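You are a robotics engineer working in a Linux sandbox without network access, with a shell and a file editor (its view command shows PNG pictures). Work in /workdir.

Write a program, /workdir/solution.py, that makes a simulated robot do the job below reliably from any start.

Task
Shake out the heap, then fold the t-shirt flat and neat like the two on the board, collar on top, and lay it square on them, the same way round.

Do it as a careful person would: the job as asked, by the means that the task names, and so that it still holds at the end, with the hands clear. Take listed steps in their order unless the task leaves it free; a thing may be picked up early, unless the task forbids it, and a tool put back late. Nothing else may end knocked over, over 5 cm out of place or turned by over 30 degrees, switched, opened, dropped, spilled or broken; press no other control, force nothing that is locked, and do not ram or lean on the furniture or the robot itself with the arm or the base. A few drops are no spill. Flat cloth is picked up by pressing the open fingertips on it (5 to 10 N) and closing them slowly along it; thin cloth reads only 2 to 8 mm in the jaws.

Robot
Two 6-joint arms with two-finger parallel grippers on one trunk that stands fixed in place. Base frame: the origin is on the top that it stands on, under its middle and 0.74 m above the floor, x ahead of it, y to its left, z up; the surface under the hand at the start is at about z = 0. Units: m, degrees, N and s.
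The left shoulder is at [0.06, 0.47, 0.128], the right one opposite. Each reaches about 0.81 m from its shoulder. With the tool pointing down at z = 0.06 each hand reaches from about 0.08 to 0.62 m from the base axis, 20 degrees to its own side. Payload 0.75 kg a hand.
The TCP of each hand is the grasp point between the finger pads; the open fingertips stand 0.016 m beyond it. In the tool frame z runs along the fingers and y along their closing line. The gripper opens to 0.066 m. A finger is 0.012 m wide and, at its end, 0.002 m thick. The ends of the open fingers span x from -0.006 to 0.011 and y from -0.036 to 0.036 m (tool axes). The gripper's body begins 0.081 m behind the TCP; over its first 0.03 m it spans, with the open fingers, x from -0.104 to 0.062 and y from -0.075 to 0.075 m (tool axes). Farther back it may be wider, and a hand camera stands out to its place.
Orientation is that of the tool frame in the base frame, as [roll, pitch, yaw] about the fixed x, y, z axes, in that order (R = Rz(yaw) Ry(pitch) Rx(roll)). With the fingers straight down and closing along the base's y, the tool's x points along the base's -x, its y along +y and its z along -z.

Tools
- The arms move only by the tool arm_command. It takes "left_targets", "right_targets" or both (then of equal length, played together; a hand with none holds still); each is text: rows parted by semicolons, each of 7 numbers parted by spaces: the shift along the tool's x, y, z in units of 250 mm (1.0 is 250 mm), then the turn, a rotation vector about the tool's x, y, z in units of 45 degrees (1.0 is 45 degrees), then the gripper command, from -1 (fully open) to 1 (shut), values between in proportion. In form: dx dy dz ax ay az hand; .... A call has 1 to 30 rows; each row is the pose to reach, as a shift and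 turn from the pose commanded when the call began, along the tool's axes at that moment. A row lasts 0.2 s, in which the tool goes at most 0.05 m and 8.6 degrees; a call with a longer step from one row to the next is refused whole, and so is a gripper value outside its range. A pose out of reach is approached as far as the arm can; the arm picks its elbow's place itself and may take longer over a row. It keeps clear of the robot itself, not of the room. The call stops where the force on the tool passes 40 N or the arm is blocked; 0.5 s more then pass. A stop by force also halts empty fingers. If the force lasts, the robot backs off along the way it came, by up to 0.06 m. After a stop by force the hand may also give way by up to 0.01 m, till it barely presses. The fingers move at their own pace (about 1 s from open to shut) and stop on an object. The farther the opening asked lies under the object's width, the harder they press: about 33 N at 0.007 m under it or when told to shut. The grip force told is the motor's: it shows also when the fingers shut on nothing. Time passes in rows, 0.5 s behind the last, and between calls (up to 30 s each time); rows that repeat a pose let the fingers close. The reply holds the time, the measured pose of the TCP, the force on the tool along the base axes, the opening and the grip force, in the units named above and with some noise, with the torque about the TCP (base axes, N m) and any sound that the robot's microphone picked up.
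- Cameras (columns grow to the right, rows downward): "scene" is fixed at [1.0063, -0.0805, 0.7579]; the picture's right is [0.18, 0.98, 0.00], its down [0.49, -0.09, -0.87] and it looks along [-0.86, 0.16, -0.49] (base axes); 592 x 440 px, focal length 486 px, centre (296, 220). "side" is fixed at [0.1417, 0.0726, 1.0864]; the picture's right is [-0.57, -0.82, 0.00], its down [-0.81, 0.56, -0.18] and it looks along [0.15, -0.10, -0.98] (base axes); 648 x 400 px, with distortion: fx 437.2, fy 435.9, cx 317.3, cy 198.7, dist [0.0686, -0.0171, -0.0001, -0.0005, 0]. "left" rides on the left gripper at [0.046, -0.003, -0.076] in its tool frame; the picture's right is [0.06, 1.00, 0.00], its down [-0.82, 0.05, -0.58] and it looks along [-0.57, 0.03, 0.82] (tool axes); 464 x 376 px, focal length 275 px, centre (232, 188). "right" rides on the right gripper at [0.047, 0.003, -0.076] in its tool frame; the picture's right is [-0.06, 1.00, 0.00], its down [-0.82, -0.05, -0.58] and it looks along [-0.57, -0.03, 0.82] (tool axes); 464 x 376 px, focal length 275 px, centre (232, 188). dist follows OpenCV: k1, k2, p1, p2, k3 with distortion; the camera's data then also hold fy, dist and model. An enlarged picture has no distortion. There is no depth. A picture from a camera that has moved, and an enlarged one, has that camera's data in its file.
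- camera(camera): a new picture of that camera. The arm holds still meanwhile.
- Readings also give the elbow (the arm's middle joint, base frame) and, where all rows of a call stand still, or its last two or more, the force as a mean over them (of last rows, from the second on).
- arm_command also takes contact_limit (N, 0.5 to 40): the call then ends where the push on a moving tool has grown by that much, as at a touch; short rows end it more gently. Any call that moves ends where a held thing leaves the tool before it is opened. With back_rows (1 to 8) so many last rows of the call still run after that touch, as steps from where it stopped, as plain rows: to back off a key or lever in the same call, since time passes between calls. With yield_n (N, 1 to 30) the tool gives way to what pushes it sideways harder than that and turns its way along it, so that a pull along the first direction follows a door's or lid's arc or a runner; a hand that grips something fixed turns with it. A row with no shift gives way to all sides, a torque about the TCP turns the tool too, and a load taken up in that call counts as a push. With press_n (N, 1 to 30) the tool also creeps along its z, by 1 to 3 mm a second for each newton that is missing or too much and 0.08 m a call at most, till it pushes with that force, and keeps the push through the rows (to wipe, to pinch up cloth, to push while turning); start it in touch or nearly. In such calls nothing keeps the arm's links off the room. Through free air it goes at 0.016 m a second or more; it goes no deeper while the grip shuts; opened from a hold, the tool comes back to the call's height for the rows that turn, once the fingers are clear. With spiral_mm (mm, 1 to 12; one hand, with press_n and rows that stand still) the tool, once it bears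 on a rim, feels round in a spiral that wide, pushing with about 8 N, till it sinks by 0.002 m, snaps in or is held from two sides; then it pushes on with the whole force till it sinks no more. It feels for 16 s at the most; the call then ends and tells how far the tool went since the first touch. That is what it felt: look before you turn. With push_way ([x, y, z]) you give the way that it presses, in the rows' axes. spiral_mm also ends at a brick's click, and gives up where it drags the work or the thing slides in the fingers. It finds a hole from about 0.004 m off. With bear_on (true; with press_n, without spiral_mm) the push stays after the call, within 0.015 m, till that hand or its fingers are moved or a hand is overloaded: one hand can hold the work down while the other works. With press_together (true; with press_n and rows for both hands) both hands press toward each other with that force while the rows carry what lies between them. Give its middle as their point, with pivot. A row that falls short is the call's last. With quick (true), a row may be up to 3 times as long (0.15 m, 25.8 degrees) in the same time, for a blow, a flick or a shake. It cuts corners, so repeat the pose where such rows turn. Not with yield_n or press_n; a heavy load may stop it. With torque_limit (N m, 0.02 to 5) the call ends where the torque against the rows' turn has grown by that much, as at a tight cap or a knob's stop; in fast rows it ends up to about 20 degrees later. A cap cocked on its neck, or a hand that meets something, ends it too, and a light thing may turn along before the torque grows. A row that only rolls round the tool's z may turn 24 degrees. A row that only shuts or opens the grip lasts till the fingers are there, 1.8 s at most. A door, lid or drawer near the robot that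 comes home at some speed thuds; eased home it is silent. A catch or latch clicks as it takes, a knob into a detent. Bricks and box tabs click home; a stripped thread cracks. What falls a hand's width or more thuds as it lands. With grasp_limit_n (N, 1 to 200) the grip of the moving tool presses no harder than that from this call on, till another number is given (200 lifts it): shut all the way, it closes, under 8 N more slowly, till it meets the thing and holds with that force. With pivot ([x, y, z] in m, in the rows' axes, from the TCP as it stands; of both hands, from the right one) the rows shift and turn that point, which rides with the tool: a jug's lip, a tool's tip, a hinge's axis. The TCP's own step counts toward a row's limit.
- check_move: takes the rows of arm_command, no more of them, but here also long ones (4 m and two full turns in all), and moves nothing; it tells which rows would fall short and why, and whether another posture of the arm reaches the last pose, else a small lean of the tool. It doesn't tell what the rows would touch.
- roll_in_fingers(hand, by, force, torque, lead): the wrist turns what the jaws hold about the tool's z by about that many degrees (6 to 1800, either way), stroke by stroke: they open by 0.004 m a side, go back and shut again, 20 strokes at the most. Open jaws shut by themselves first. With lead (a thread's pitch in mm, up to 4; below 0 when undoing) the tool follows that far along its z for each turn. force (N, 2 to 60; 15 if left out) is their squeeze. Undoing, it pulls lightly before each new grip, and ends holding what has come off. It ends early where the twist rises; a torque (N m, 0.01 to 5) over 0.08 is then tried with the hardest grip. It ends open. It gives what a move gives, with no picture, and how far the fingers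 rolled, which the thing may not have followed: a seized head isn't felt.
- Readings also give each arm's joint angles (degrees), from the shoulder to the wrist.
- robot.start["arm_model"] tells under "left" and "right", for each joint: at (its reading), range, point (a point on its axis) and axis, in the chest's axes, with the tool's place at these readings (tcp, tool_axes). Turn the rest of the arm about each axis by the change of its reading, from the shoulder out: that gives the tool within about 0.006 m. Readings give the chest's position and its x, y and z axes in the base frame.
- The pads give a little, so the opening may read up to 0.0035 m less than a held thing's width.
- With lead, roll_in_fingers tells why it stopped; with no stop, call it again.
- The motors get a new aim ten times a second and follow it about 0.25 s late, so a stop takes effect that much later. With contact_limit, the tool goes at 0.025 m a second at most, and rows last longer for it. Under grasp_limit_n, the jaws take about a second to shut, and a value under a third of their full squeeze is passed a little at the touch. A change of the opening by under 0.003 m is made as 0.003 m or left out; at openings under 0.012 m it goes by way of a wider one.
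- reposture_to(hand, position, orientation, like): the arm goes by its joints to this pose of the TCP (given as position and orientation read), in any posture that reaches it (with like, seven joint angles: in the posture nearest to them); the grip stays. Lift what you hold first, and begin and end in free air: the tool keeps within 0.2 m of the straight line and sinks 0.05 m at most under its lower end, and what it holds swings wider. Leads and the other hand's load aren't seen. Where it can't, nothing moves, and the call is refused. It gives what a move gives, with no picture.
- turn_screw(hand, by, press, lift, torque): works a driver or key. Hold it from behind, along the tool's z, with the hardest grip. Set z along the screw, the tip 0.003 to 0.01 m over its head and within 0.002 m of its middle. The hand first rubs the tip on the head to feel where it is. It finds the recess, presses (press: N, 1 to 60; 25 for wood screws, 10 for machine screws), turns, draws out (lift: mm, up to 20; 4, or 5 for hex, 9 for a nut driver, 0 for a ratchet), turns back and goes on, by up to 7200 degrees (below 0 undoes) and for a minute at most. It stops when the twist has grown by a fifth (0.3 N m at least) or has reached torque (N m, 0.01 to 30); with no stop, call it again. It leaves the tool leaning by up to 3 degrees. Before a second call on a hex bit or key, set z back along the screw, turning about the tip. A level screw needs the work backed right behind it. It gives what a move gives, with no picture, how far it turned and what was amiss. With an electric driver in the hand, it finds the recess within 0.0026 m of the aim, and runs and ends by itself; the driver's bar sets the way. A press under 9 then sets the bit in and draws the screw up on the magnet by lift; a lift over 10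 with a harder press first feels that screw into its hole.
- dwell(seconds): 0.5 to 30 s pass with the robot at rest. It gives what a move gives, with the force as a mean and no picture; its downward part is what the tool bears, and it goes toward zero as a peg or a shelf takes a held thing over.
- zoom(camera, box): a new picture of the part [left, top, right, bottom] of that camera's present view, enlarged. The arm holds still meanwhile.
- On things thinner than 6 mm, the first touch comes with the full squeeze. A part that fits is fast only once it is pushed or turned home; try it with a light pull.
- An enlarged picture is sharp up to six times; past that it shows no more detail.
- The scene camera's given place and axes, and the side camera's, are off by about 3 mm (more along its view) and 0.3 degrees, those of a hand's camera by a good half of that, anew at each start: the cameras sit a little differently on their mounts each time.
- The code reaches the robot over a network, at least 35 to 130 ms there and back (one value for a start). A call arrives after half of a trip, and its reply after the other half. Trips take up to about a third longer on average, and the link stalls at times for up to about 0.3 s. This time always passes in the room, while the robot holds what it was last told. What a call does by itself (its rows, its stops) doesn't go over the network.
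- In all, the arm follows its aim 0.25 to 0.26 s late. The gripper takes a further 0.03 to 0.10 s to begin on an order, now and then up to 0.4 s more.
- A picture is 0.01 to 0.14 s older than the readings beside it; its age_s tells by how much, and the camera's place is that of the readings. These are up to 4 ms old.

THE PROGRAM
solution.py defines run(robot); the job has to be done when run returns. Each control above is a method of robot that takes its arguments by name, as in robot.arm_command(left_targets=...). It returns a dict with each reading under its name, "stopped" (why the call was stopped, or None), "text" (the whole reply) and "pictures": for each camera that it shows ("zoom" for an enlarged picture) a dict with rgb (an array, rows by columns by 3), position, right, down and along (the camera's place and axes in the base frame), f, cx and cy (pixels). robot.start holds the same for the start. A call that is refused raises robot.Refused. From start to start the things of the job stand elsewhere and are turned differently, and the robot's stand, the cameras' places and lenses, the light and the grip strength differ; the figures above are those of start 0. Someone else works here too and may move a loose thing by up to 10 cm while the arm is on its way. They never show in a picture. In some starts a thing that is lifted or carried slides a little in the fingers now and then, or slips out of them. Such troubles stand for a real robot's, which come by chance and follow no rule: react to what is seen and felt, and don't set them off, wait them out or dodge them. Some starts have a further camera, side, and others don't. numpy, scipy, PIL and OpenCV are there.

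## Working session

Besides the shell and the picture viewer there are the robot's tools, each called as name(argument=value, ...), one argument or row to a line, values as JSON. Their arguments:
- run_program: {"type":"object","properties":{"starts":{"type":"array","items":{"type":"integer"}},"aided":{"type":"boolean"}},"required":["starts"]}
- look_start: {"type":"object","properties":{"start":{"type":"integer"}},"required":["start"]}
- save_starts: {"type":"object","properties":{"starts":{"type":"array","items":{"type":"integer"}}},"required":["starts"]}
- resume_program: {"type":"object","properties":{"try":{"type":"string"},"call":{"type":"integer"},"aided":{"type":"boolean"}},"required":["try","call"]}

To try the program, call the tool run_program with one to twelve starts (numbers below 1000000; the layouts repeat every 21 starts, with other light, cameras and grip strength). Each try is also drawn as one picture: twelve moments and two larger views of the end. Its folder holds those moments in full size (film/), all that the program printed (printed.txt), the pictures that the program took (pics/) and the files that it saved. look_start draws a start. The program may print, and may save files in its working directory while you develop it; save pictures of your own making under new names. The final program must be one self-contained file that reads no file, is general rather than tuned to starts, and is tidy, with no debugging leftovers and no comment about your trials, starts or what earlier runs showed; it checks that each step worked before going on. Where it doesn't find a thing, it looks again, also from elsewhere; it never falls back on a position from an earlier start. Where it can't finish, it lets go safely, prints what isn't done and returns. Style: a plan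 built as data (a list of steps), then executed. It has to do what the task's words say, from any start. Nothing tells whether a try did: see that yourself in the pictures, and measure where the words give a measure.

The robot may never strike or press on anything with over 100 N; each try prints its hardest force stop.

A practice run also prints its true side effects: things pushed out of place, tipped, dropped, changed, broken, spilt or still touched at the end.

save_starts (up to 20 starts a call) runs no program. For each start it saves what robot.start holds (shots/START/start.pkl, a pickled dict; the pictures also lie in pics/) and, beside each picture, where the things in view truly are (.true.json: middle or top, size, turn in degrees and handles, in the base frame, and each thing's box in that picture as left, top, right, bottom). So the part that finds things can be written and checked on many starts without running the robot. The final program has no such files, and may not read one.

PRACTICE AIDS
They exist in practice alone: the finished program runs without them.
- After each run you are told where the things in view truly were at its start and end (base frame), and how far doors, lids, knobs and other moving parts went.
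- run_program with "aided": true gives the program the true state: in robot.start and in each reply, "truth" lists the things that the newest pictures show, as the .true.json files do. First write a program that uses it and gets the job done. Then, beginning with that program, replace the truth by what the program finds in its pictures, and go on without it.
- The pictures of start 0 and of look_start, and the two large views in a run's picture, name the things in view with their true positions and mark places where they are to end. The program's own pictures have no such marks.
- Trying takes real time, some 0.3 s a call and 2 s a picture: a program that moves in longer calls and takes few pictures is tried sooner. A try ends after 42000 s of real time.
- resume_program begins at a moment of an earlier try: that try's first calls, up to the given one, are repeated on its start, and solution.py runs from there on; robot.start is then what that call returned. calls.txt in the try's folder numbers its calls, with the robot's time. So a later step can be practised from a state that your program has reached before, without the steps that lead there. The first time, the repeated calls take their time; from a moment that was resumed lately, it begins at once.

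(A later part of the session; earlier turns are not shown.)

View /workdir/tmp/o.png

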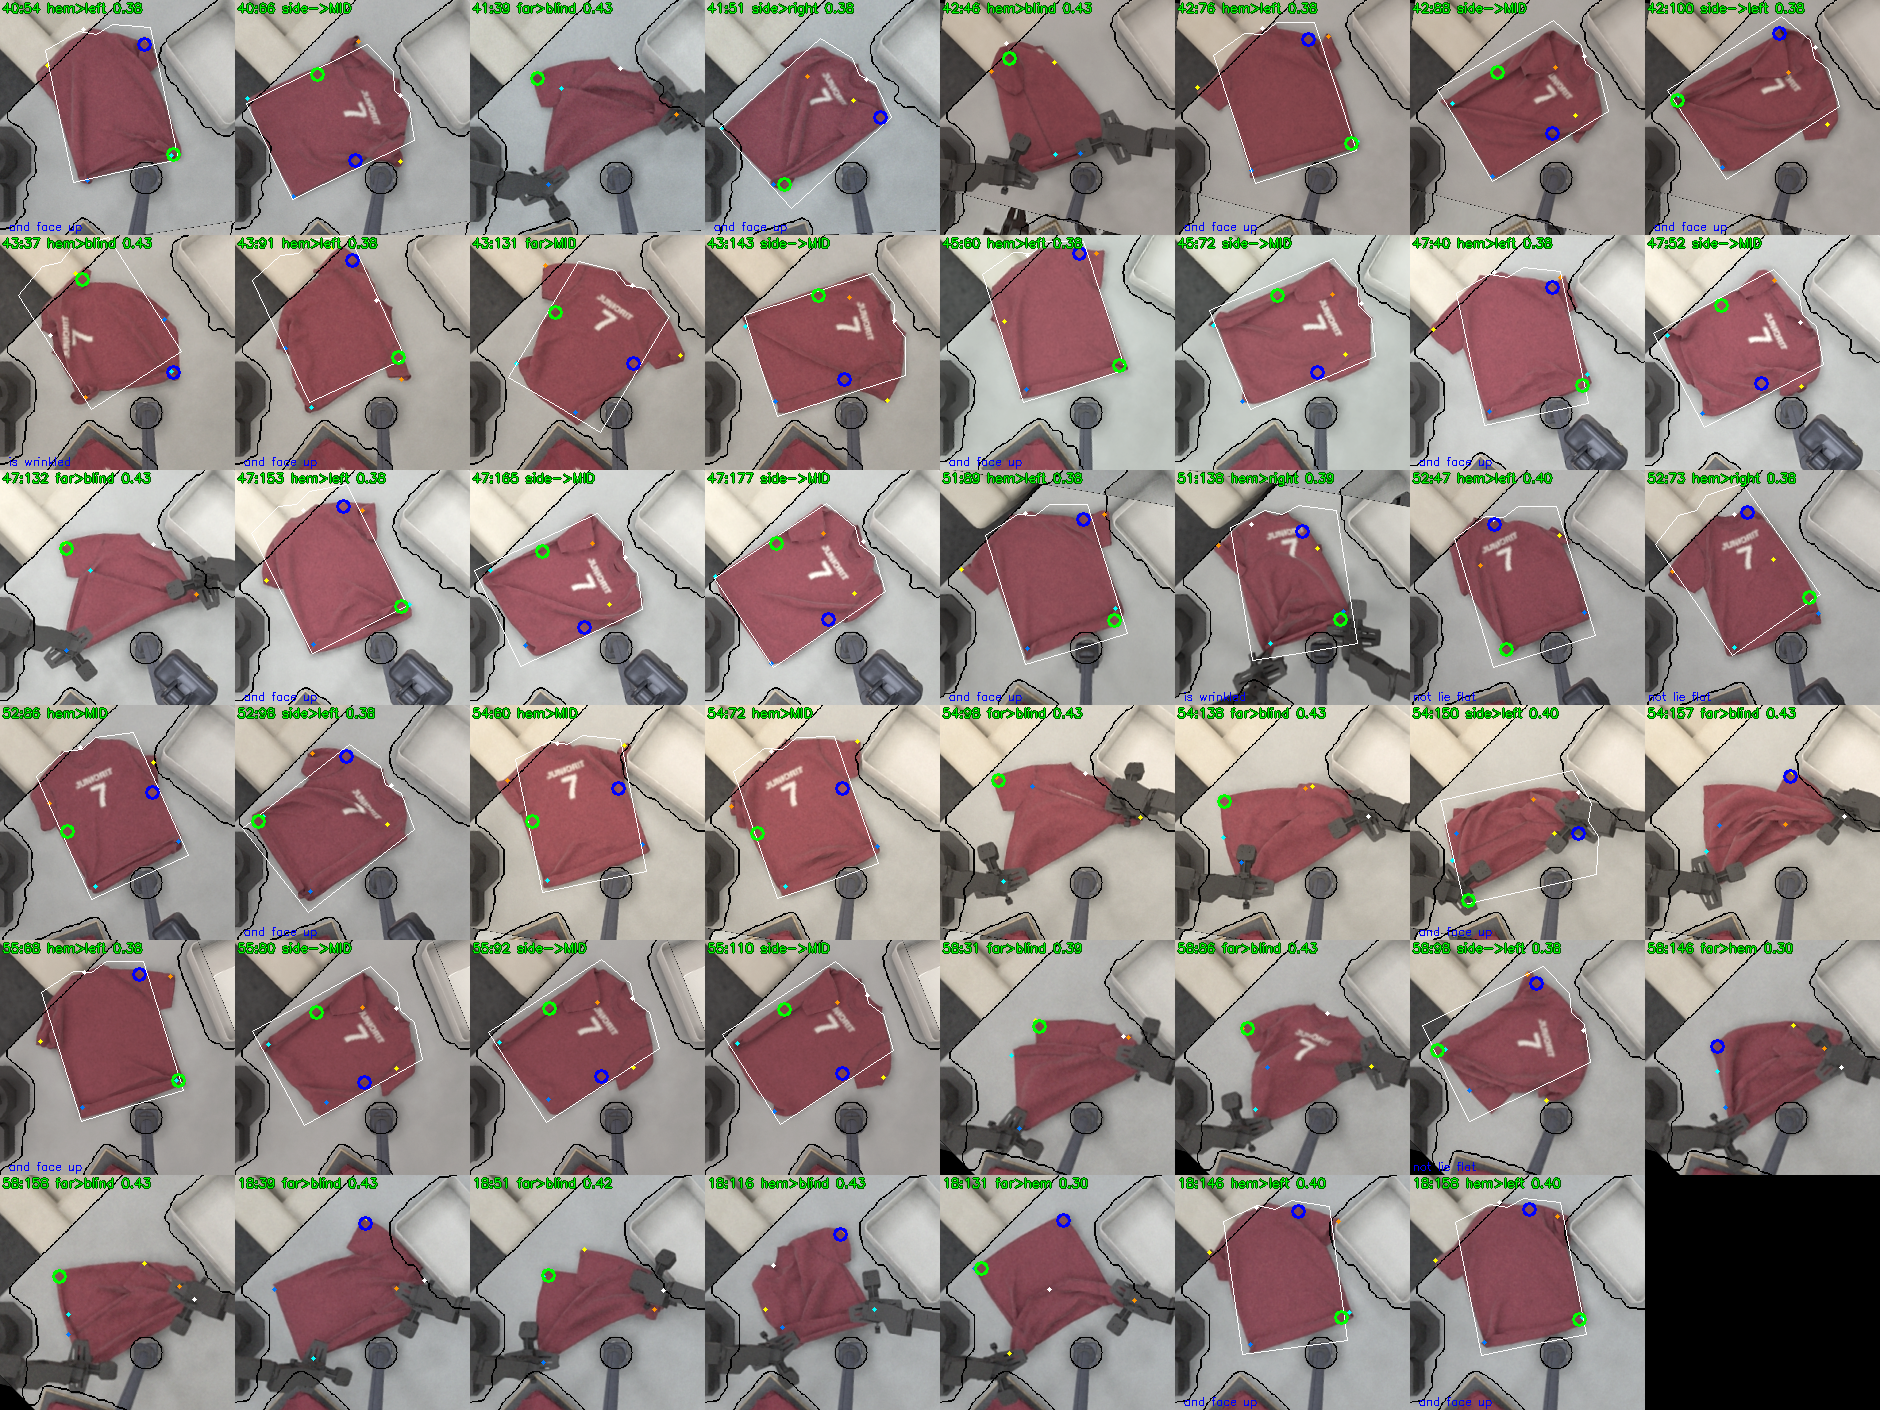

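```bash
cd /workdir; ls; wc -l src/*.py dev/*.py
```

```text
dev
hist
pics
runs
shots
sim
solution.py
src
src_v1
src_v3
src_v4
src_v5
start0
tmp
   163 src/a_base.py
   219 src/b_arms.py
   148 src/c_eyes.py
   122 src/d_shape.py
   224 src/e_hands.py
   225 src/f_board.py
   335 src/g_job.py
    12 dev/build.py
    28 dev/dry.py
    18 dev/e1.py
    27 dev/e2.py
    82 dev/e3.py
    50 dev/e4.py
    30 dev/e5.py
    34 dev/e6.py
     7 dev/e7.py
    17 dev/e8.py
    19 dev/e9.py
     5 dev/ed.py
   157 dev/lib0.py
    14 dev/r2.py
   138 dev/shim.py
  2074 total
```

```bash
cd /workdir; cat dev/shim.py; cat dev/build.py
```

```text
# ---- development shim
import json, sys, time, traceback
_run, _LOG, _T0 = run, open('log.txt', 'w'), time.time()
def say(*a): print(*a, file=_LOG, flush=True)
def r3(v, n=3): return np.round(np.asarray(v, float), n).tolist()
class TimeUp(BaseException): pass
class Logged:
    def __init__(s, robot):
        s.r, s.start, s.Refused, s.n, s.cpu, s.t, s.last = robot, robot.start, robot.Refused, 0, time.process_time(), 0, robot.start
    def __getattr__(s, name):
        def call(**k):
            if time.time() - _T0 > CAP * 60 and not FINISHING[0]: raise TimeUp()
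            cpu = time.process_time() - s.cpu; s.n += 1
            try: r = getattr(s.r, name)(**k)
            except s.Refused as e: s.n -= 1; say('REFUSED', name, e); raise
            finally: s.cpu = time.process_time()
            s.t = r.get('time_s', s.t); s.last = r
            where = '/'.join(f.name for f in traceback.extract_stack()[:-1] if f.name not in ('run', 'call', 'send', 'move', '<module>', 'w', '<listcomp>', 'co2', 'p2'))
            where = where.split('/')[-3:]
            o = f"[{s.n} t={s.t:.1f} w={time.time()-_T0:.0f} cpu={cpu:.2f}] {name} {'/'.join(where)} " + ' '.join(f'{a}={v.count(";")+1 if a.endswith("targets") else v}' for a, v in k.items())
            for cam, p in (r.get('pictures') or {}).items() if name in ('camera', 'zoom') else ():
                cam = cam if name == 'camera' else 'z' + k['camera']
                cv2.imwrite(f'my{s.n:03d}_{cam}.png', p['rgb'][..., ::-1]); json.dump({a: np.asarray(v).tolist() for a, v in p.items() if a != 'rgb'}, open(f'my{s.n:03d}_{cam}.json', 'w'))
            if r.get('stopped'): o += f" STOP={r['stopped']}"
            for h in HANDS:
                if h + '_targets' in k:
                    o += f"\n     {h[0]} p={r[h+'_position']} o={r[h+'_orientation']} F={r[h+'_contact_force']} op={r[h+'_opening']} gf={r[h+'_grip_force']} q={[round(q) for q in r[h+'_joint angles']]}"
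            if name == 'arm_command':
                extra = [l for l in r['text'].splitlines() if not l.startswith(('left_', 'right_', 'time_s', 'chest')) and l.strip()]
                if extra: o += '\n     TEXT ' + ' | '.join(extra)[:400]
            say(o)
            for t in r.get('truth') or []:
                if t['name'].endswith('t-shirt') and 'own_corners' in t and (name not in ('camera', 'zoom') or k['camera'] != 'side'):
                    say('     TRUTH', json.dumps({a: t.get(a) for a in ('own_corners', 'neck', 'top_z', 'lies_open')}))
            return r
        return call
FINISHING = [False]
def run(robot):
    G = globals()
    c = robot.start['pictures']['scene']['position'] if 'scene' in robot.start.get('pictures', {}) else (0, 0)
    V = VARIANTS.get((round(float(c[0]), 3), round(float(c[1]), 3)), {}); G.update(V); say('variant', V); print('variant', V)
    R = Logged(robot)
    for t in robot.start.get('truth') or []: say('START', t)
    def snap():
        if SNAP: R.camera(camera='scene')
    def after(cls, name, fn):
        old = getattr(cls, name)
        def w(self, *a, **k):
            o = old(self, *a, **k); fn(self, o, *a); return o
        setattr(cls, name, w)
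    def sent(self, o, rows, options):
        for h, p in rows.items(): say(f'     {h[0]} aim={r3(p[-1,:3])} {r3(p[-1,3:6],0)} got={r3(self.measured(h)[:3])} {r3(self.measured(h)[3:6],0)}')
    after(Arms, 'send', sent)
    after(Hands, 'hoist', lambda *a: snap())
    def closeup(cam, points):
        P = robot.start['pictures'].get(cam)
        if P is None or not SNAP: return
        u, v = project(P, np.asarray(points, float)); h, w = P['rgb'].shape[:2]
        box = [int(max(u.min(), 0)), int(max(v.min(), 0)), int(min(u.max(), w - 1)), int(min(v.max(), h - 1))]
        if box[2] - box[0] > 20 and box[3] - box[1] > 20:
            with contextlib.suppress(R.Refused): R.zoom(camera=cam, box=box)
    def carried(self, o, *a):
        if sys._getframe(2).f_code.co_name in ('lay', 'trail', 'put_down'): return
        P = [self.arms.aim[h][:3] for h in HANDS]
        closeup('scene', [p * (1, 1, k) + (x, y, 0.05 * k) for p in P for k in (0, 1) for x in (-.16, .16) for y in (-.12, .12)])
    after(Hands, 'carry', carried)
    def portrait(s, near=True):
        p = s.eyes.pile
        for cam in ('side', 'scene'): closeup(cam, [raised(c, z) for c in corners(p, BOARD + 0.08) for z in (0, 0.09)])
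        if SNAP and near:
            with contextlib.suppress(Trouble): s.glimpse(p, 0.1, 0.1, 0.27)
            for t in R.last.get('truth') or []: say('  NOW', t)
    after(Job, 'put_back', lambda s, o: s.board.top > PILE_TOP and portrait(s.board))
    before0 = Board.pat
    def pat2(s, *a):
        s.hands.park(); portrait(s, near=False); return before0(s, *a)
    Board.pat = pat2
    after(Job, 'measure_piece', lambda s, o: closeup('side', [raised(s.piece.place((a, b)), 0) for a in (-.3, .3) for b in (-.04, .29)]))
    after(Shirt, '__init__', lambda s, o, *a: say(f'  SHIRT n={R.n} o={r3(s.origin)} a={s.angle:.1f} up={s.face_up} shown={s.shown:.2f} lack={s.lacking:.2f} cov={s.covered:.2f} stray={s.stray:.2f} open={s.is_open()}'))
    after(Job, 'survey', lambda s, o: say('  SITES', *[f'{r3(f.origin)} {f.angle}' for f in (s.runway, s.berth, s.pocket)]))
    co = G['cheapest_of']
    def co2(plans, *m):
        why = []
        def p2(plan, *c):
            tag = plan.__name__ + ':' + ','.join('-' if a is None else ('H' if a.is_hem else 'q' if a.is_square else 'o') if isinstance(a, Tip) else str(a) for a in c)
            try: o = plan(*c); why.append((round(float(o[0]), 1), tag)); return o
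            except Trouble as e: why.append((999, tag + ' ' + str(e)[-12:])); raise
        try: return co([(p2, *p) for p in plans], *m)
        finally: say('  CHOICE', sys._getframe(1).f_code.co_name, sorted(why)[:4], [w[1] for w in why if w[0] == 999 and ('side' in w[1] or 'H,H' in w[1])][:4])
    G['cheapest_of'] = co2
    def before(cls, name, fn):
        old = getattr(cls, name)
        def w(self, *a, **k):
            fn(self, *a); return old(self, *a, **k)
        setattr(cls, name, w)
    before(Job, 'lay', lambda s, landing, *a: say(f"  LAY n={R.n} t={R.t:.0f} {'far' if landing is None else 'hem' if landing is s.runway else 'side'} {a[:3]}"))
    bm = Job.by_middle
    def bm2(s):
        try: return bm(s)
        except Trouble as e: say('  MIDDLE', e); raise
    Job.by_middle = bm2
    def piled(s, o, p):
        if TRUE and 'truth' in R.last and not any('board' in t['name'] for t in R.last['truth']): sys._getframe(2).f_locals['self'].glimpse(p, 0.1, 0.2, 0.27)
        T = sorted((t for t in R.last.get('truth') or [] if 'own_corners' not in t and 'tub' not in t['name']), key=lambda t: -t['centre'][2])
        say(f'  PILE n={R.n} {r3(p.origin)} {p.angle:.1f}', *[f"| {t['name'][:1]} {r3((p.origin - t['centre'][:2]) * 1000, 0)} {wrap(p.angle - t['yaw'] - 90):.0f}" for t in T])
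    after(Eyes, 'note_pile', piled)
    after(Board, 'handling', lambda s, o, k, fr: say(f'  STROKE ({-s.strokes.hitches[k].imag:.2f},{s.strokes.hitches[k].real:.2f}) {s.strokes.ways[k]:.0f}x{len(fr)-1} -> {r3(fr[-1].origin)} {fr[-1].angle:.1f}'))
    bo = G['borders']
    def bo2(v, f, axis, lines):
        o = bo(v, f, axis, lines); say(f'  BORDERS n={R.n} axis={axis} {r3(np.asarray(o)[:, ::max(len(lines) // 3, 1)])}'); return o
    G['borders'] = bo2
    after(Job, 'measure_piece', lambda s, o: say(f'  PIECE {r3(s.piece.origin)} {s.piece.angle:.1f} length={s.length:.3f}'))
    def judged(s, o):
        say(f'  JUDGE n={R.n} shown={o[0] / PRINT_AREA:.2f} off={r3(o[1])} jut={o[2]:.4f}'); portrait(s)
    after(Board, 'judge', judged)
    req = G['require']
    def soft(c, m):
        if not c and sys._getframe(1).f_code.co_name in SOFT: say('  SOFT', m); print('soft:', m)
        else: req(c, m)
    G['require'] = soft
    def staged(name, fn):
        def w(job):
            say(f'== {name} t={R.t:.0f} n={R.n}')
            try: fn(job)
            except Trouble as e:
                say('  TROUBLE', e, '/'.join(f'{f.name}:{f.lineno}' for f in traceback.extract_tb(e.__traceback__)[1:])); print(f't={R.t:.0f} n={R.n}', end=' '); snap(); raise
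        return w
    new = {fn: staged(name, getattr(Job, fn.__name__)) for name, fn, _ in PLAN}
    PLAN[:] = [(name, new[fn], new[back]) for name, fn, back in PLAN]
    try: _run(R)
    except TimeUp: print('TIME UP'); say('TIME UP')
    except Exception: say(traceback.format_exc()); print(traceback.format_exc()[-600:])
    FINISHING[0] = True
    for cam in robot.start['pictures']:
        if cam in ('side', 'scene'): R.camera(camera=cam)
    print(f't={R.t:.0f} calls={R.n} wall={(time.time()-_T0)/60:.0f} min')
"""python dev/build.py final | dev CAP=.. SOFT=.. [start:K=V,K=V ...]"""
import sys,os,pickle
src='\n\n\n'.join(open('/workdir/src/'+f).read().strip('\n') for f in sorted(os.listdir('/workdir/src')) if f.endswith('.py'))+'\n'
if sys.argv[1]!='final':
    o=dict(CAP=150,SOFT=(),SNAP=True,TRUE=False); V={}
    for a in sys.argv[2:]:
        if a.split(':')[0].isdigit():
            n,v=a.split(':',1); c=pickle.load(open(f'/workdir/shots/{n}/start.pkl','rb'))['pictures']['scene']['position']
            V[round(float(c[0]),3),round(float(c[1]),3)]=eval(f'dict({v})')
        else: k,v=a.split('=',1); o[k]=eval(v)
    src+=open('/workdir/dev/shim.py').read()+''.join(f'{k} = {v!r}\n' for k,v in o.items())+f'VARIANTS = {V!r}\n'
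open('/workdir/solution.py','w').write(src); compile(src,'solution.py','exec'); print(len(src.splitlines()),'lines')
```

```bash
cd /workdir; cat src/a_base.py src/b_arms.py
```

```text
"""Shake out a heaped T-shirt, fold it and lay it on the pile of folded ones.

Lengths are in metres and angles in degrees, in the robot's base frame. A place on the shirt
is given as (s, t) from its middle: t runs toward the collar, s to the right of that, seen from above.
"""
import contextlib
import functools
import itertools

import cv2
import numpy as np
from scipy import ndimage, optimize
from scipy.spatial.transform import Rotation

# The robot.
HANDS = ('left', 'right')
SHOULDER = {'left': np.array([0.06, 0.47, 0.128]), 'right': np.array([0.06, -0.47, 0.128])}
UPPER_ARM, FOREARM, HAND, FINGERTIP = 0.3058, 0.3, 0.2, 0.016
JAWS, EMPTY_JAWS, ROW_TIME = 0.066, 0.0004, 0.2
CLUTTER = 0.095  # nothing on the table stands higher
MAST = [((0, 0, 0), (0, 0, 0.05), 0.05), ((0, 0, 0.08), (-0.16, 0, 0.58), 0.032), ((-0.135, -0.04, 0.67), (-0.135, 0, 0.67), 0.075)]
HAND_BALLS = np.array([(0, -0.018, -0.01, 0.012), (0, 0.018, -0.01, 0.012), (0, -0.035, -0.056, 0.02), (0, 0.035, -0.056, 0.02),
                       (0, -0.05, -0.115, 0.028), (0, 0.05, -0.115, 0.028), (-0.077, 0, -0.115, 0.03), (0.04, 0, -0.11, 0.024),
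                       (0, 0, -0.165, 0.04), (0, 0, -0.216, 0.035)])

# The shirt: half of its body, one sleeve, and the folded ones on the pile.
SIDE, HEM, COLLAR = 0.168, -0.24, 0.22
PRINT_HEIGHT, PRINT_AREA = 0.088, 0.0037  # from the line of letters on its front to the foot of the number
BODY = np.array([(0, HEM), (SIDE, HEM), (SIDE, 0.185), (0.054, COLLAR), (0, 0.2)])
SLEEVE = np.array([(SIDE, 0.06), (0.212, 0.035), (0.265, 0.135), (SIDE, 0.185)])
FOLDED, BOARD, PILE_TOP, THICKNESS = np.array([0.215, 0.244]), np.array([0.24, 0.29]), 0.05, 0.025
INSET, PINCH = 0.02, 0.036  # an edge is pinched this far inside, from this opening
MIDWAY, FOOT = (HEM + COLLAR) / 2, 0.033  # the t of its middle and of the foot of the number
CROSS_FOLD, SIDE_FOLD = 0.003, 0.094  # the lines by which it is lifted to be folded
FOLD_GRIPS = np.array([0.022, 0.146])  # a side fold is held that far from the cross fold
SIDE_GRIPS = np.array([(0.154, -0.226), (0.15, 0.168)])  # by the hem and by the shoulder
HEM_HOLD, SIDE_HOLD = 0.297, 0.378  # hands that far apart keep the hem or a side taut

# The map of the table: rows run along x, columns along y.
CELL, ORIGIN, CELLS = 0.0025, np.array([-0.58, -0.52]), 480
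GRID = ORIGIN + CELL * np.stack(np.mgrid[:CELLS, :CELLS], -1)


class Trouble(Exception):
    """A step did not work as planned."""


class Miss(Trouble):
    """A step did not get hold of the shirt, and can simply be begun again."""


class Slip(Trouble):
    """The cloth has left a hand."""


def require(condition, complaint):
    if not condition:
        raise Trouble(complaint)


def unit(v):
    return np.asarray(v, float) / (np.linalg.norm(v, axis=-1, keepdims=True) + 1e-12)


def heading(angle):
    return np.stack([np.cos(np.radians(angle)), np.sin(np.radians(angle))], -1)


def bearing(v):
    v = np.asarray(v)
    return np.degrees(np.arctan2(v[..., 1], v[..., 0]))


def wrap(angle, period=360):
    return (angle + period / 2) % period - period / 2


def distance(a, b):
    return np.linalg.norm(np.asarray(a) - b, axis=-1)


def raised(xy, z):
    xy = np.asarray(xy, float)
    return np.concatenate([xy, np.zeros_like(xy[..., :1]) + np.asarray(z)[..., None]], -1)


def from_segment(points, a, b):
    a, along = np.asarray(a, float), np.subtract(b, a)
    share = np.clip((points - a) @ along / (along @ along + 1e-12), 0, 1)
    return distance(points, a + share[..., None] * along)


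def lookup(field, xy):
    cell = np.clip(np.rint((np.asarray(xy)[..., :2] - ORIGIN) / CELL).astype(int), 0, CELLS - 1)
    return field[cell[..., 0], cell[..., 1]]


def painted(polygon):
    cells = np.rint((np.asarray(polygon)[:, ::-1] - ORIGIN[::-1]) / CELL * 16).astype(np.int32)
    return cv2.fillPoly(np.zeros((CELLS, CELLS), np.uint8), [cells], 1, shift=4) > 0


def depth_in(mask):
    """Distance from the mask's border: positive inside, negative outside."""
    inside, outside = (cv2.distanceTransform(m.astype(np.uint8), cv2.DIST_L2, 5) for m in (mask, ~mask))
    return np.clip(np.where(mask, inside - 0.5, 0.5 - outside) * CELL, -9, 9)


def grown(mask, by):
    return depth_in(mask) > -by


def largest(mask, weight=None):
    labels, count = ndimage.label(mask)
    if not count:
        return mask
    return labels == 1 + np.argmax(ndimage.sum(mask if weight is None else weight, labels, range(1, count + 1)))


def hull(mask):
    return painted(cv2.convexHull(GRID[mask].astype(np.float32))[:, 0]) if mask.any() else mask


def area(mask):
    return mask.sum() * CELL ** 2


class Frame:
    """Places (s, t) on the table: t runs from the origin in the direction of the angle, s to the right of it."""

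    def __init__(self, origin, angle):
        self.origin, self.angle = np.array(origin, float), angle
        self.axes = heading(np.array([angle - 90, angle]))

    def place(self, local):
        return self.origin + np.asarray(local) @ self.axes

    def local(self, place):
        return (np.asarray(place) - self.origin) @ self.axes.T


BAY = Frame((0.015, 0.18), -5)  # beside the mast, where both hands reach the pile


def lattice(half_s, half_t, step):
    s, t = (np.linspace(-half, half, 2 * int(round(half / step)) + 1) for half in (half_s, half_t))
    return np.stack(np.meshgrid(s, t), -1).reshape(-1, 2)


def corners(frame, size):
    return frame.place(np.array([(-1, -1), (1, -1), (1, 1), (-1, 1)]) * size / 2)


def best_frame(rate, middle, angles, reach, step):
    """The best of the frames near a place, and its rating. rate is given a map from local places to rows of places."""
    origins, best = middle + lattice(reach, reach, step), (-np.inf, None)
    for angle in angles:
        ratings = rate(lambda local: origins[:, None] + Frame((0, 0), angle).place(np.reshape(local, (-1, 2))))
        if ratings.max() > best[0]:
            best = ratings.max(), Frame(origins[ratings.argmax()], angle)
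    return best[1], best[0]


# Poses. A pose is the place of the fingertips, three angles and the opening of the jaws. The tilt leans
# the fingers away from their shoulder, the lean sideways, and the roll turns the hand about them.
X, Y, Z, TILT, LEAN, ROLL, OPENING = range(7)


def pose(place, tilt=0, lean=0, roll=0, opening=0):
    return np.array([*place, tilt, lean, roll, opening], float)


def changed(old, xy=None, z=None, tilt=None, lean=None, roll=None, opening=None):
    new = old.copy()
    for part, value in zip((np.s_[:2], Z, TILT, LEAN, ROLL, OPENING), (xy, z, tilt, lean, roll, opening)):
        if value is not None:
            new[..., part] = value
    return new


def other(hand):
    return HANDS[hand == 'left']


def azimuth(hand, place):
    return bearing(np.asarray(place)[..., :2] - SHOULDER[hand][:2])


def tool_axes(hand, poses):
    angles = np.column_stack([azimuth(hand, poses), 180 - poses[:, TILT], poses[:, LEAN]])
    roll = Rotation.from_euler('z', poses[:, ROLL, None], degrees=True)
    return (Rotation.from_euler('ZYX', angles, degrees=True) * roll).as_matrix()


def poses_from(hand, tip, axes, opening):
    """The poses with the fingertips at one place and the given stack of tool axes."""
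    own = Rotation.from_euler('z', -azimuth(hand, tip), degrees=True) * Rotation.from_matrix(axes)
    return np.array([pose(tip, wrap(180 - a), b, c, opening) for a, b, c in own.as_euler('YXZ', degrees=True)])


def skeleton(hand, poses):
    """Tool axes, wrist and elbow for each pose, and whether the joints allow it."""
    axes = tool_axes(hand, poses)
    wrist = poses[:, :3] - (HAND + FINGERTIP) * axes[:, :, 2]
    arm = wrist - SHOULDER[hand]
    span = np.linalg.norm(arm, axis=1)
    out = np.linalg.norm(arm[:, :2], axis=1)
    upper = np.arctan2(out, arm[:, 2]) - np.arccos(np.clip((UPPER_ARM ** 2 + span ** 2 - FOREARM ** 2) / (2 * UPPER_ARM * span), -1, 1))
    elbow = SHOULDER[hand] + UPPER_ARM * raised(unit(arm[:, :2]) * np.sin(upper)[:, None], np.cos(upper))
    forearm, hinge = unit(wrist - elbow), unit(np.cross((0, 0, 1), arm))
    along, under, aside = ((way * axes[:, :, 2]).sum(1) for way in (forearm, np.cross(hinge, forearm), hinge))
    bend, twist = np.degrees([np.arccos(along.clip(-1, 1)), abs(np.arctan2(aside, under))])
    ahead = (arm[:, :2] * heading(azimuth(hand, poses))).sum(1)
    allowed = (span < 0.598) & (span > 0.13) & (ahead > 0.08) & (abs(np.degrees(upper) + 5) < 82) & (bend > 9) & (bend < 121)
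    return axes, wrist, elbow, allowed & (twist < 70) & (abs(poses[:, ROLL]) + twist < 165)


def balls(hand, poses):
    """The hand and its arm as balls: their centres for each pose, and their radii."""
    axes, wrist, elbow, _ = skeleton(hand, poses)
    centres = poses[:, None, :3] + np.einsum('nij,kj->nki', axes, HAND_BALLS[:, :3])
    links = [a + (b - a) * share for a, b in ((wrist, elbow), (elbow, SHOULDER[hand])) for share in np.arange(1, 7) / 6]
    return np.concatenate([centres, np.stack(links, 1)], 1), np.r_[HAND_BALLS[:, 3], [0.033] * len(links)]


def clearance(hand, poses, room):
    """The gap that each pose leaves to the robot and to the room: maps of the distance from things, with their heights."""
    centres, radii = balls(hand, poses)
    gaps = [from_segment(centres, a, b) - radii - radius for a, b, radius in MAST]
    centres, radii = centres[:, :len(HAND_BALLS)], HAND_BALLS[:, 3]
    for shoulder in SHOULDER.values():
        gaps.append(from_segment(centres, shoulder * [1, 1, -1], shoulder) - radii - 0.075)
        gaps.append(np.maximum(distance(centres[..., :2], shoulder[:2]) - 0.115, centres[..., 2] - 0.035) - radii)
    gaps += [np.maximum(lookup(field, centres), centres[..., 2] - height) - radii for field, height in room]
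    gaps.append((centres[..., 2] - radii)[:, 2:])
    _, wrist, _, allowed = skeleton(hand, poses)
    return np.where(allowed, np.minimum(np.concatenate(gaps, 1).min(1), 0.592 - distance(wrist, SHOULDER[hand])), -1)


def gap_between(poses):
    """The gap between the two arms, for each pair of their poses."""
    (a, radii), (b, _) = (balls(hand, poses[hand]) for hand in HANDS)
    squares = (a * a).sum(2)[:, :, None] + (b * b).sum(2)[:, None] - 2 * a @ b.transpose(0, 2, 1)
    return (np.sqrt(abs(squares)) - radii[:, None] - radii).min((1, 2))


def leg(poses, speed=0.25, swing=False, rows=1):
    """A stretch of a move: a pose for each moving hand, reached on a line or by a swing round its shoulder."""
    return dict(poses=poses, speed=speed, swing=swing, rows=rows)


SHARES = np.linspace(0, 1, 21)
SHIFTS = np.array([pose((0, 0, 0), tilt, lean) for tilt in range(-56, 81, 8) for lean in range(-36, 37, 12)])


def between(hand, start, end, swing):
    """Poses from start to end that bend round the mast. In a wide swing the arm draws in first, to pass the other arm."""
    poses = changed(start + (end - start) * SHARES[:, None], opening=end[OPENING])
    centre, angles = SHOULDER[hand][:2], azimuth(hand, [start, end])
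    if swing and np.ptp(angles) > 15:
        first, last = distance([start[:2], end[:2]], centre)
        radii = np.interp(SHARES, (0, 0.35, 0.65, 1), (first, min(first, 0.32), min(last, 0.32), last))
        poses[:, :2] = centre + heading(np.interp(SHARES, (0.2, 0.8), angles)) * radii[:, None]
    aside = poses[:, :2] - np.column_stack([np.interp(poses[:, Z], (0.08, 0.58), (0, MAST[1][1][0])), 0 * SHARES])
    gaps = distance(aside, 0)
    poses[:, :2] += unit(aside) * np.maximum(min(gaps[0], gaps[-1], 0.14) - gaps, 0)[:, None]
    return poses


def eased(hand, poses, rivals, room, margin):
    """The poses, tilted and leant as little and as smoothly as it takes to keep in reach and clear of the other arm's."""
    def gaps(own, others):
        return np.minimum(clearance(hand, own, room), gap_between({hand: own, other(hand): others}) - 0.008)

    plain = gaps(poses, rivals)
    short, possible = distance(poses[0, :3], poses[-1, :3]) < 0.05, clearance(hand, poses[-1:], [])[0] > margin - 0.014
    ends_well = possible and (short or plain[-1] > -0.01)
    if ends_well and (short or plain.min() >= min(plain[0], plain[-1], margin) - 0.002):
        return poses
    trials = poses[1:, None] + SHIFTS
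    trials[abs(trials[..., LEAN]) < 6, LEAN] = 0
    lack = np.clip(margin + 0.003 - gaps(trials.reshape(-1, 7), np.repeat(rivals[1:], len(SHIFTS), 0)), 0, 0.06)
    costs = 2000 * lack.reshape(len(trials), -1) + distance(SHIFTS, 0) / 50
    if ends_well:
        trials[-1], costs[-1] = poses[-1], 1000 * distance(SHIFTS, 0)
    changes = (distance(SHIFTS[:, None], SHIFTS) / 12) ** 2
    totals, onward = [changes[distance(SHIFTS, 0).argmin()] + costs[0]], 0
    for cost in costs[1:]:
        totals.append((totals[-1] + changes).min(1) + cost)
    for i in reversed(range(len(costs))):
        best = np.argmin(totals[i] + onward)
        poses[i + 1], onward = trials[i, best], changes[best]
    return poses


def path(start, legs, room, margin):
    """The poses of each hand, row by row, from the start poses on, and the number of the leg that each row belongs to."""
    rows, numbers = {hand: start[hand][None] for hand in HANDS}, [0]
    for number, stretch in enumerate(legs):
        fine = {hand: between(hand, rows[hand][-1], stretch['poses'].get(hand, rows[hand][-1]), stretch['swing']) for hand in HANDS}
        step, turn = min(stretch['speed'] * ROW_TIME, 0.14), np.clip(stretch['speed'] * 50, 7.5, 22)
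        effort = 1e-6
        for hand in stretch['poses']:
            poses = fine[hand] = eased(hand, fine[hand], fine[other(hand)], room, margin)
            turns = Rotation.from_matrix(tool_axes(hand, poses))
            effort = np.maximum(effort, distance(poses[1:, :3], poses[:-1, :3]) / step)
            effort = np.maximum(effort, np.degrees((turns[1:] * turns[:-1].inv()).magnitude()) / turn)
        effort = np.r_[0, effort.cumsum()]
        count = max(stretch['rows'], int(np.ceil(effort[-1] - 0.02)))
        marks = np.arange(1, count + 1) / count * effort[-1]
        for hand in HANDS:
            rows[hand] = np.vstack([rows[hand], np.column_stack([np.interp(marks, effort, part) for part in fine[hand].T])])
        numbers += [number] * count
    return rows, numbers


class Arms:
    """Moves the hands along legs and keeps track of what they were told and where they are."""

    def __init__(self, robot):
        self.robot, self.reading, self.room = robot, robot.start, []
        self.aim = {hand: self.measured(hand) for hand in HANDS}
        for hand in HANDS:
            self.aim[hand][OPENING] = JAWS if self.aim[hand][OPENING] > 0.02 else 0

    def measured(self, hand):
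        axes = Rotation.from_euler('xyz', self.reading[hand + '_orientation'], degrees=True).as_matrix()
        tip = self.reading[hand + '_position'] + FINGERTIP * axes[:, 2]
        return poses_from(hand, tip, axes[None], self.reading[hand + '_opening'])[0]

    def holds(self, hand):
        return self.aim[hand][OPENING] == 0 and self.reading[hand + '_opening'] > EMPTY_JAWS

    def move(self, *legs, **options):
        """Play the legs. Where an arm falls short, go on from there with a wider berth. Hands that press keep their poses."""
        for margin in [-np.inf] if 'press_n' in options else [0.012, 0.03, 0.045]:
            rows, numbers = path(self.aim, legs, self.room, margin)
            rows = {hand: rows[hand] for hand in HANDS if any(hand in stretch['poses'] for stretch in legs)}
            done = self.play(rows, options)
            if done == len(numbers) - 1:
                return
            off = sum(distance(poses[done:, :3], self.aim[hand][:3]) for hand, poses in rows.items())
            legs = legs[numbers[min(done + off.argmin() + 1, len(numbers) - 1)]:]
        raise Trouble('a move fell short')

    def play(self, rows, options):
        """Send the rows in as few calls as may be. Tells how many were surely reached."""
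        turns = [Rotation.from_matrix(tool_axes(hand, poses)) for hand, poses in rows.items()]
        first, total = 0, len(turns[0]) - 1
        while first < total:
            last = min(first + 30, total)
            while any((turn[first:last + 1] * turn[first].inv()).magnitude().max() > 2.9 for turn in turns):
                last -= 1
            if not self.send({hand: poses[first:last + 1] for hand, poses in rows.items()}, options):
                break
            first = last
        return first

    def send(self, rows, options):
        targets, quick = {}, False
        for hand, poses in rows.items():
            axes = tool_axes(hand, poses)
            shifts = (poses[:, :3] - FINGERTIP * axes[:, :, 2] - poses[0, :3] + FINGERTIP * axes[0, :, 2]) @ axes[0]
            turns = Rotation.from_matrix(axes[0].T @ axes)
            quick |= distance(shifts[1:], shifts[:-1]).max() > 0.0495 or (turns[1:] * turns[:-1].inv()).magnitude().max() > 0.148
            table = np.column_stack([shifts / 0.25, turns.as_rotvec() * 4 / np.pi, 1 - 2 * poses[:, OPENING] / JAWS])[1:]
            targets[hand + '_targets'] = '; '.join(' '.join(f'{value:.5f}' for value in row) for row in table)
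        try:
            self.reading = self.robot.arm_command(**targets, **options, **({'quick': True} if quick else {}))
        except self.robot.Refused as refusal:
            raise Trouble(f'a move was refused: {refusal}')
        stopped, pressed = self.reading['stopped'], 'press_n' in options
        lag = max(distance(self.measured(hand)[:3], poses[-1, :3]) for hand, poses in rows.items())
        short = lag > (0.02 if 'out of reach' in self.reading['text'] else 0.08) and not pressed
        for hand, poses in rows.items():
            self.aim[hand] = poses[-1].copy()
            if stopped or short or pressed:
                self.aim[hand][:OPENING] = self.measured(hand)[:OPENING]
            if stopped or short:
                self.aim[hand][OPENING] = poses[np.argmin(distance(poses[:, :3], self.aim[hand][:3])), OPENING]
        require(not stopped, f'a move was stopped: {stopped}')
        return not short
```

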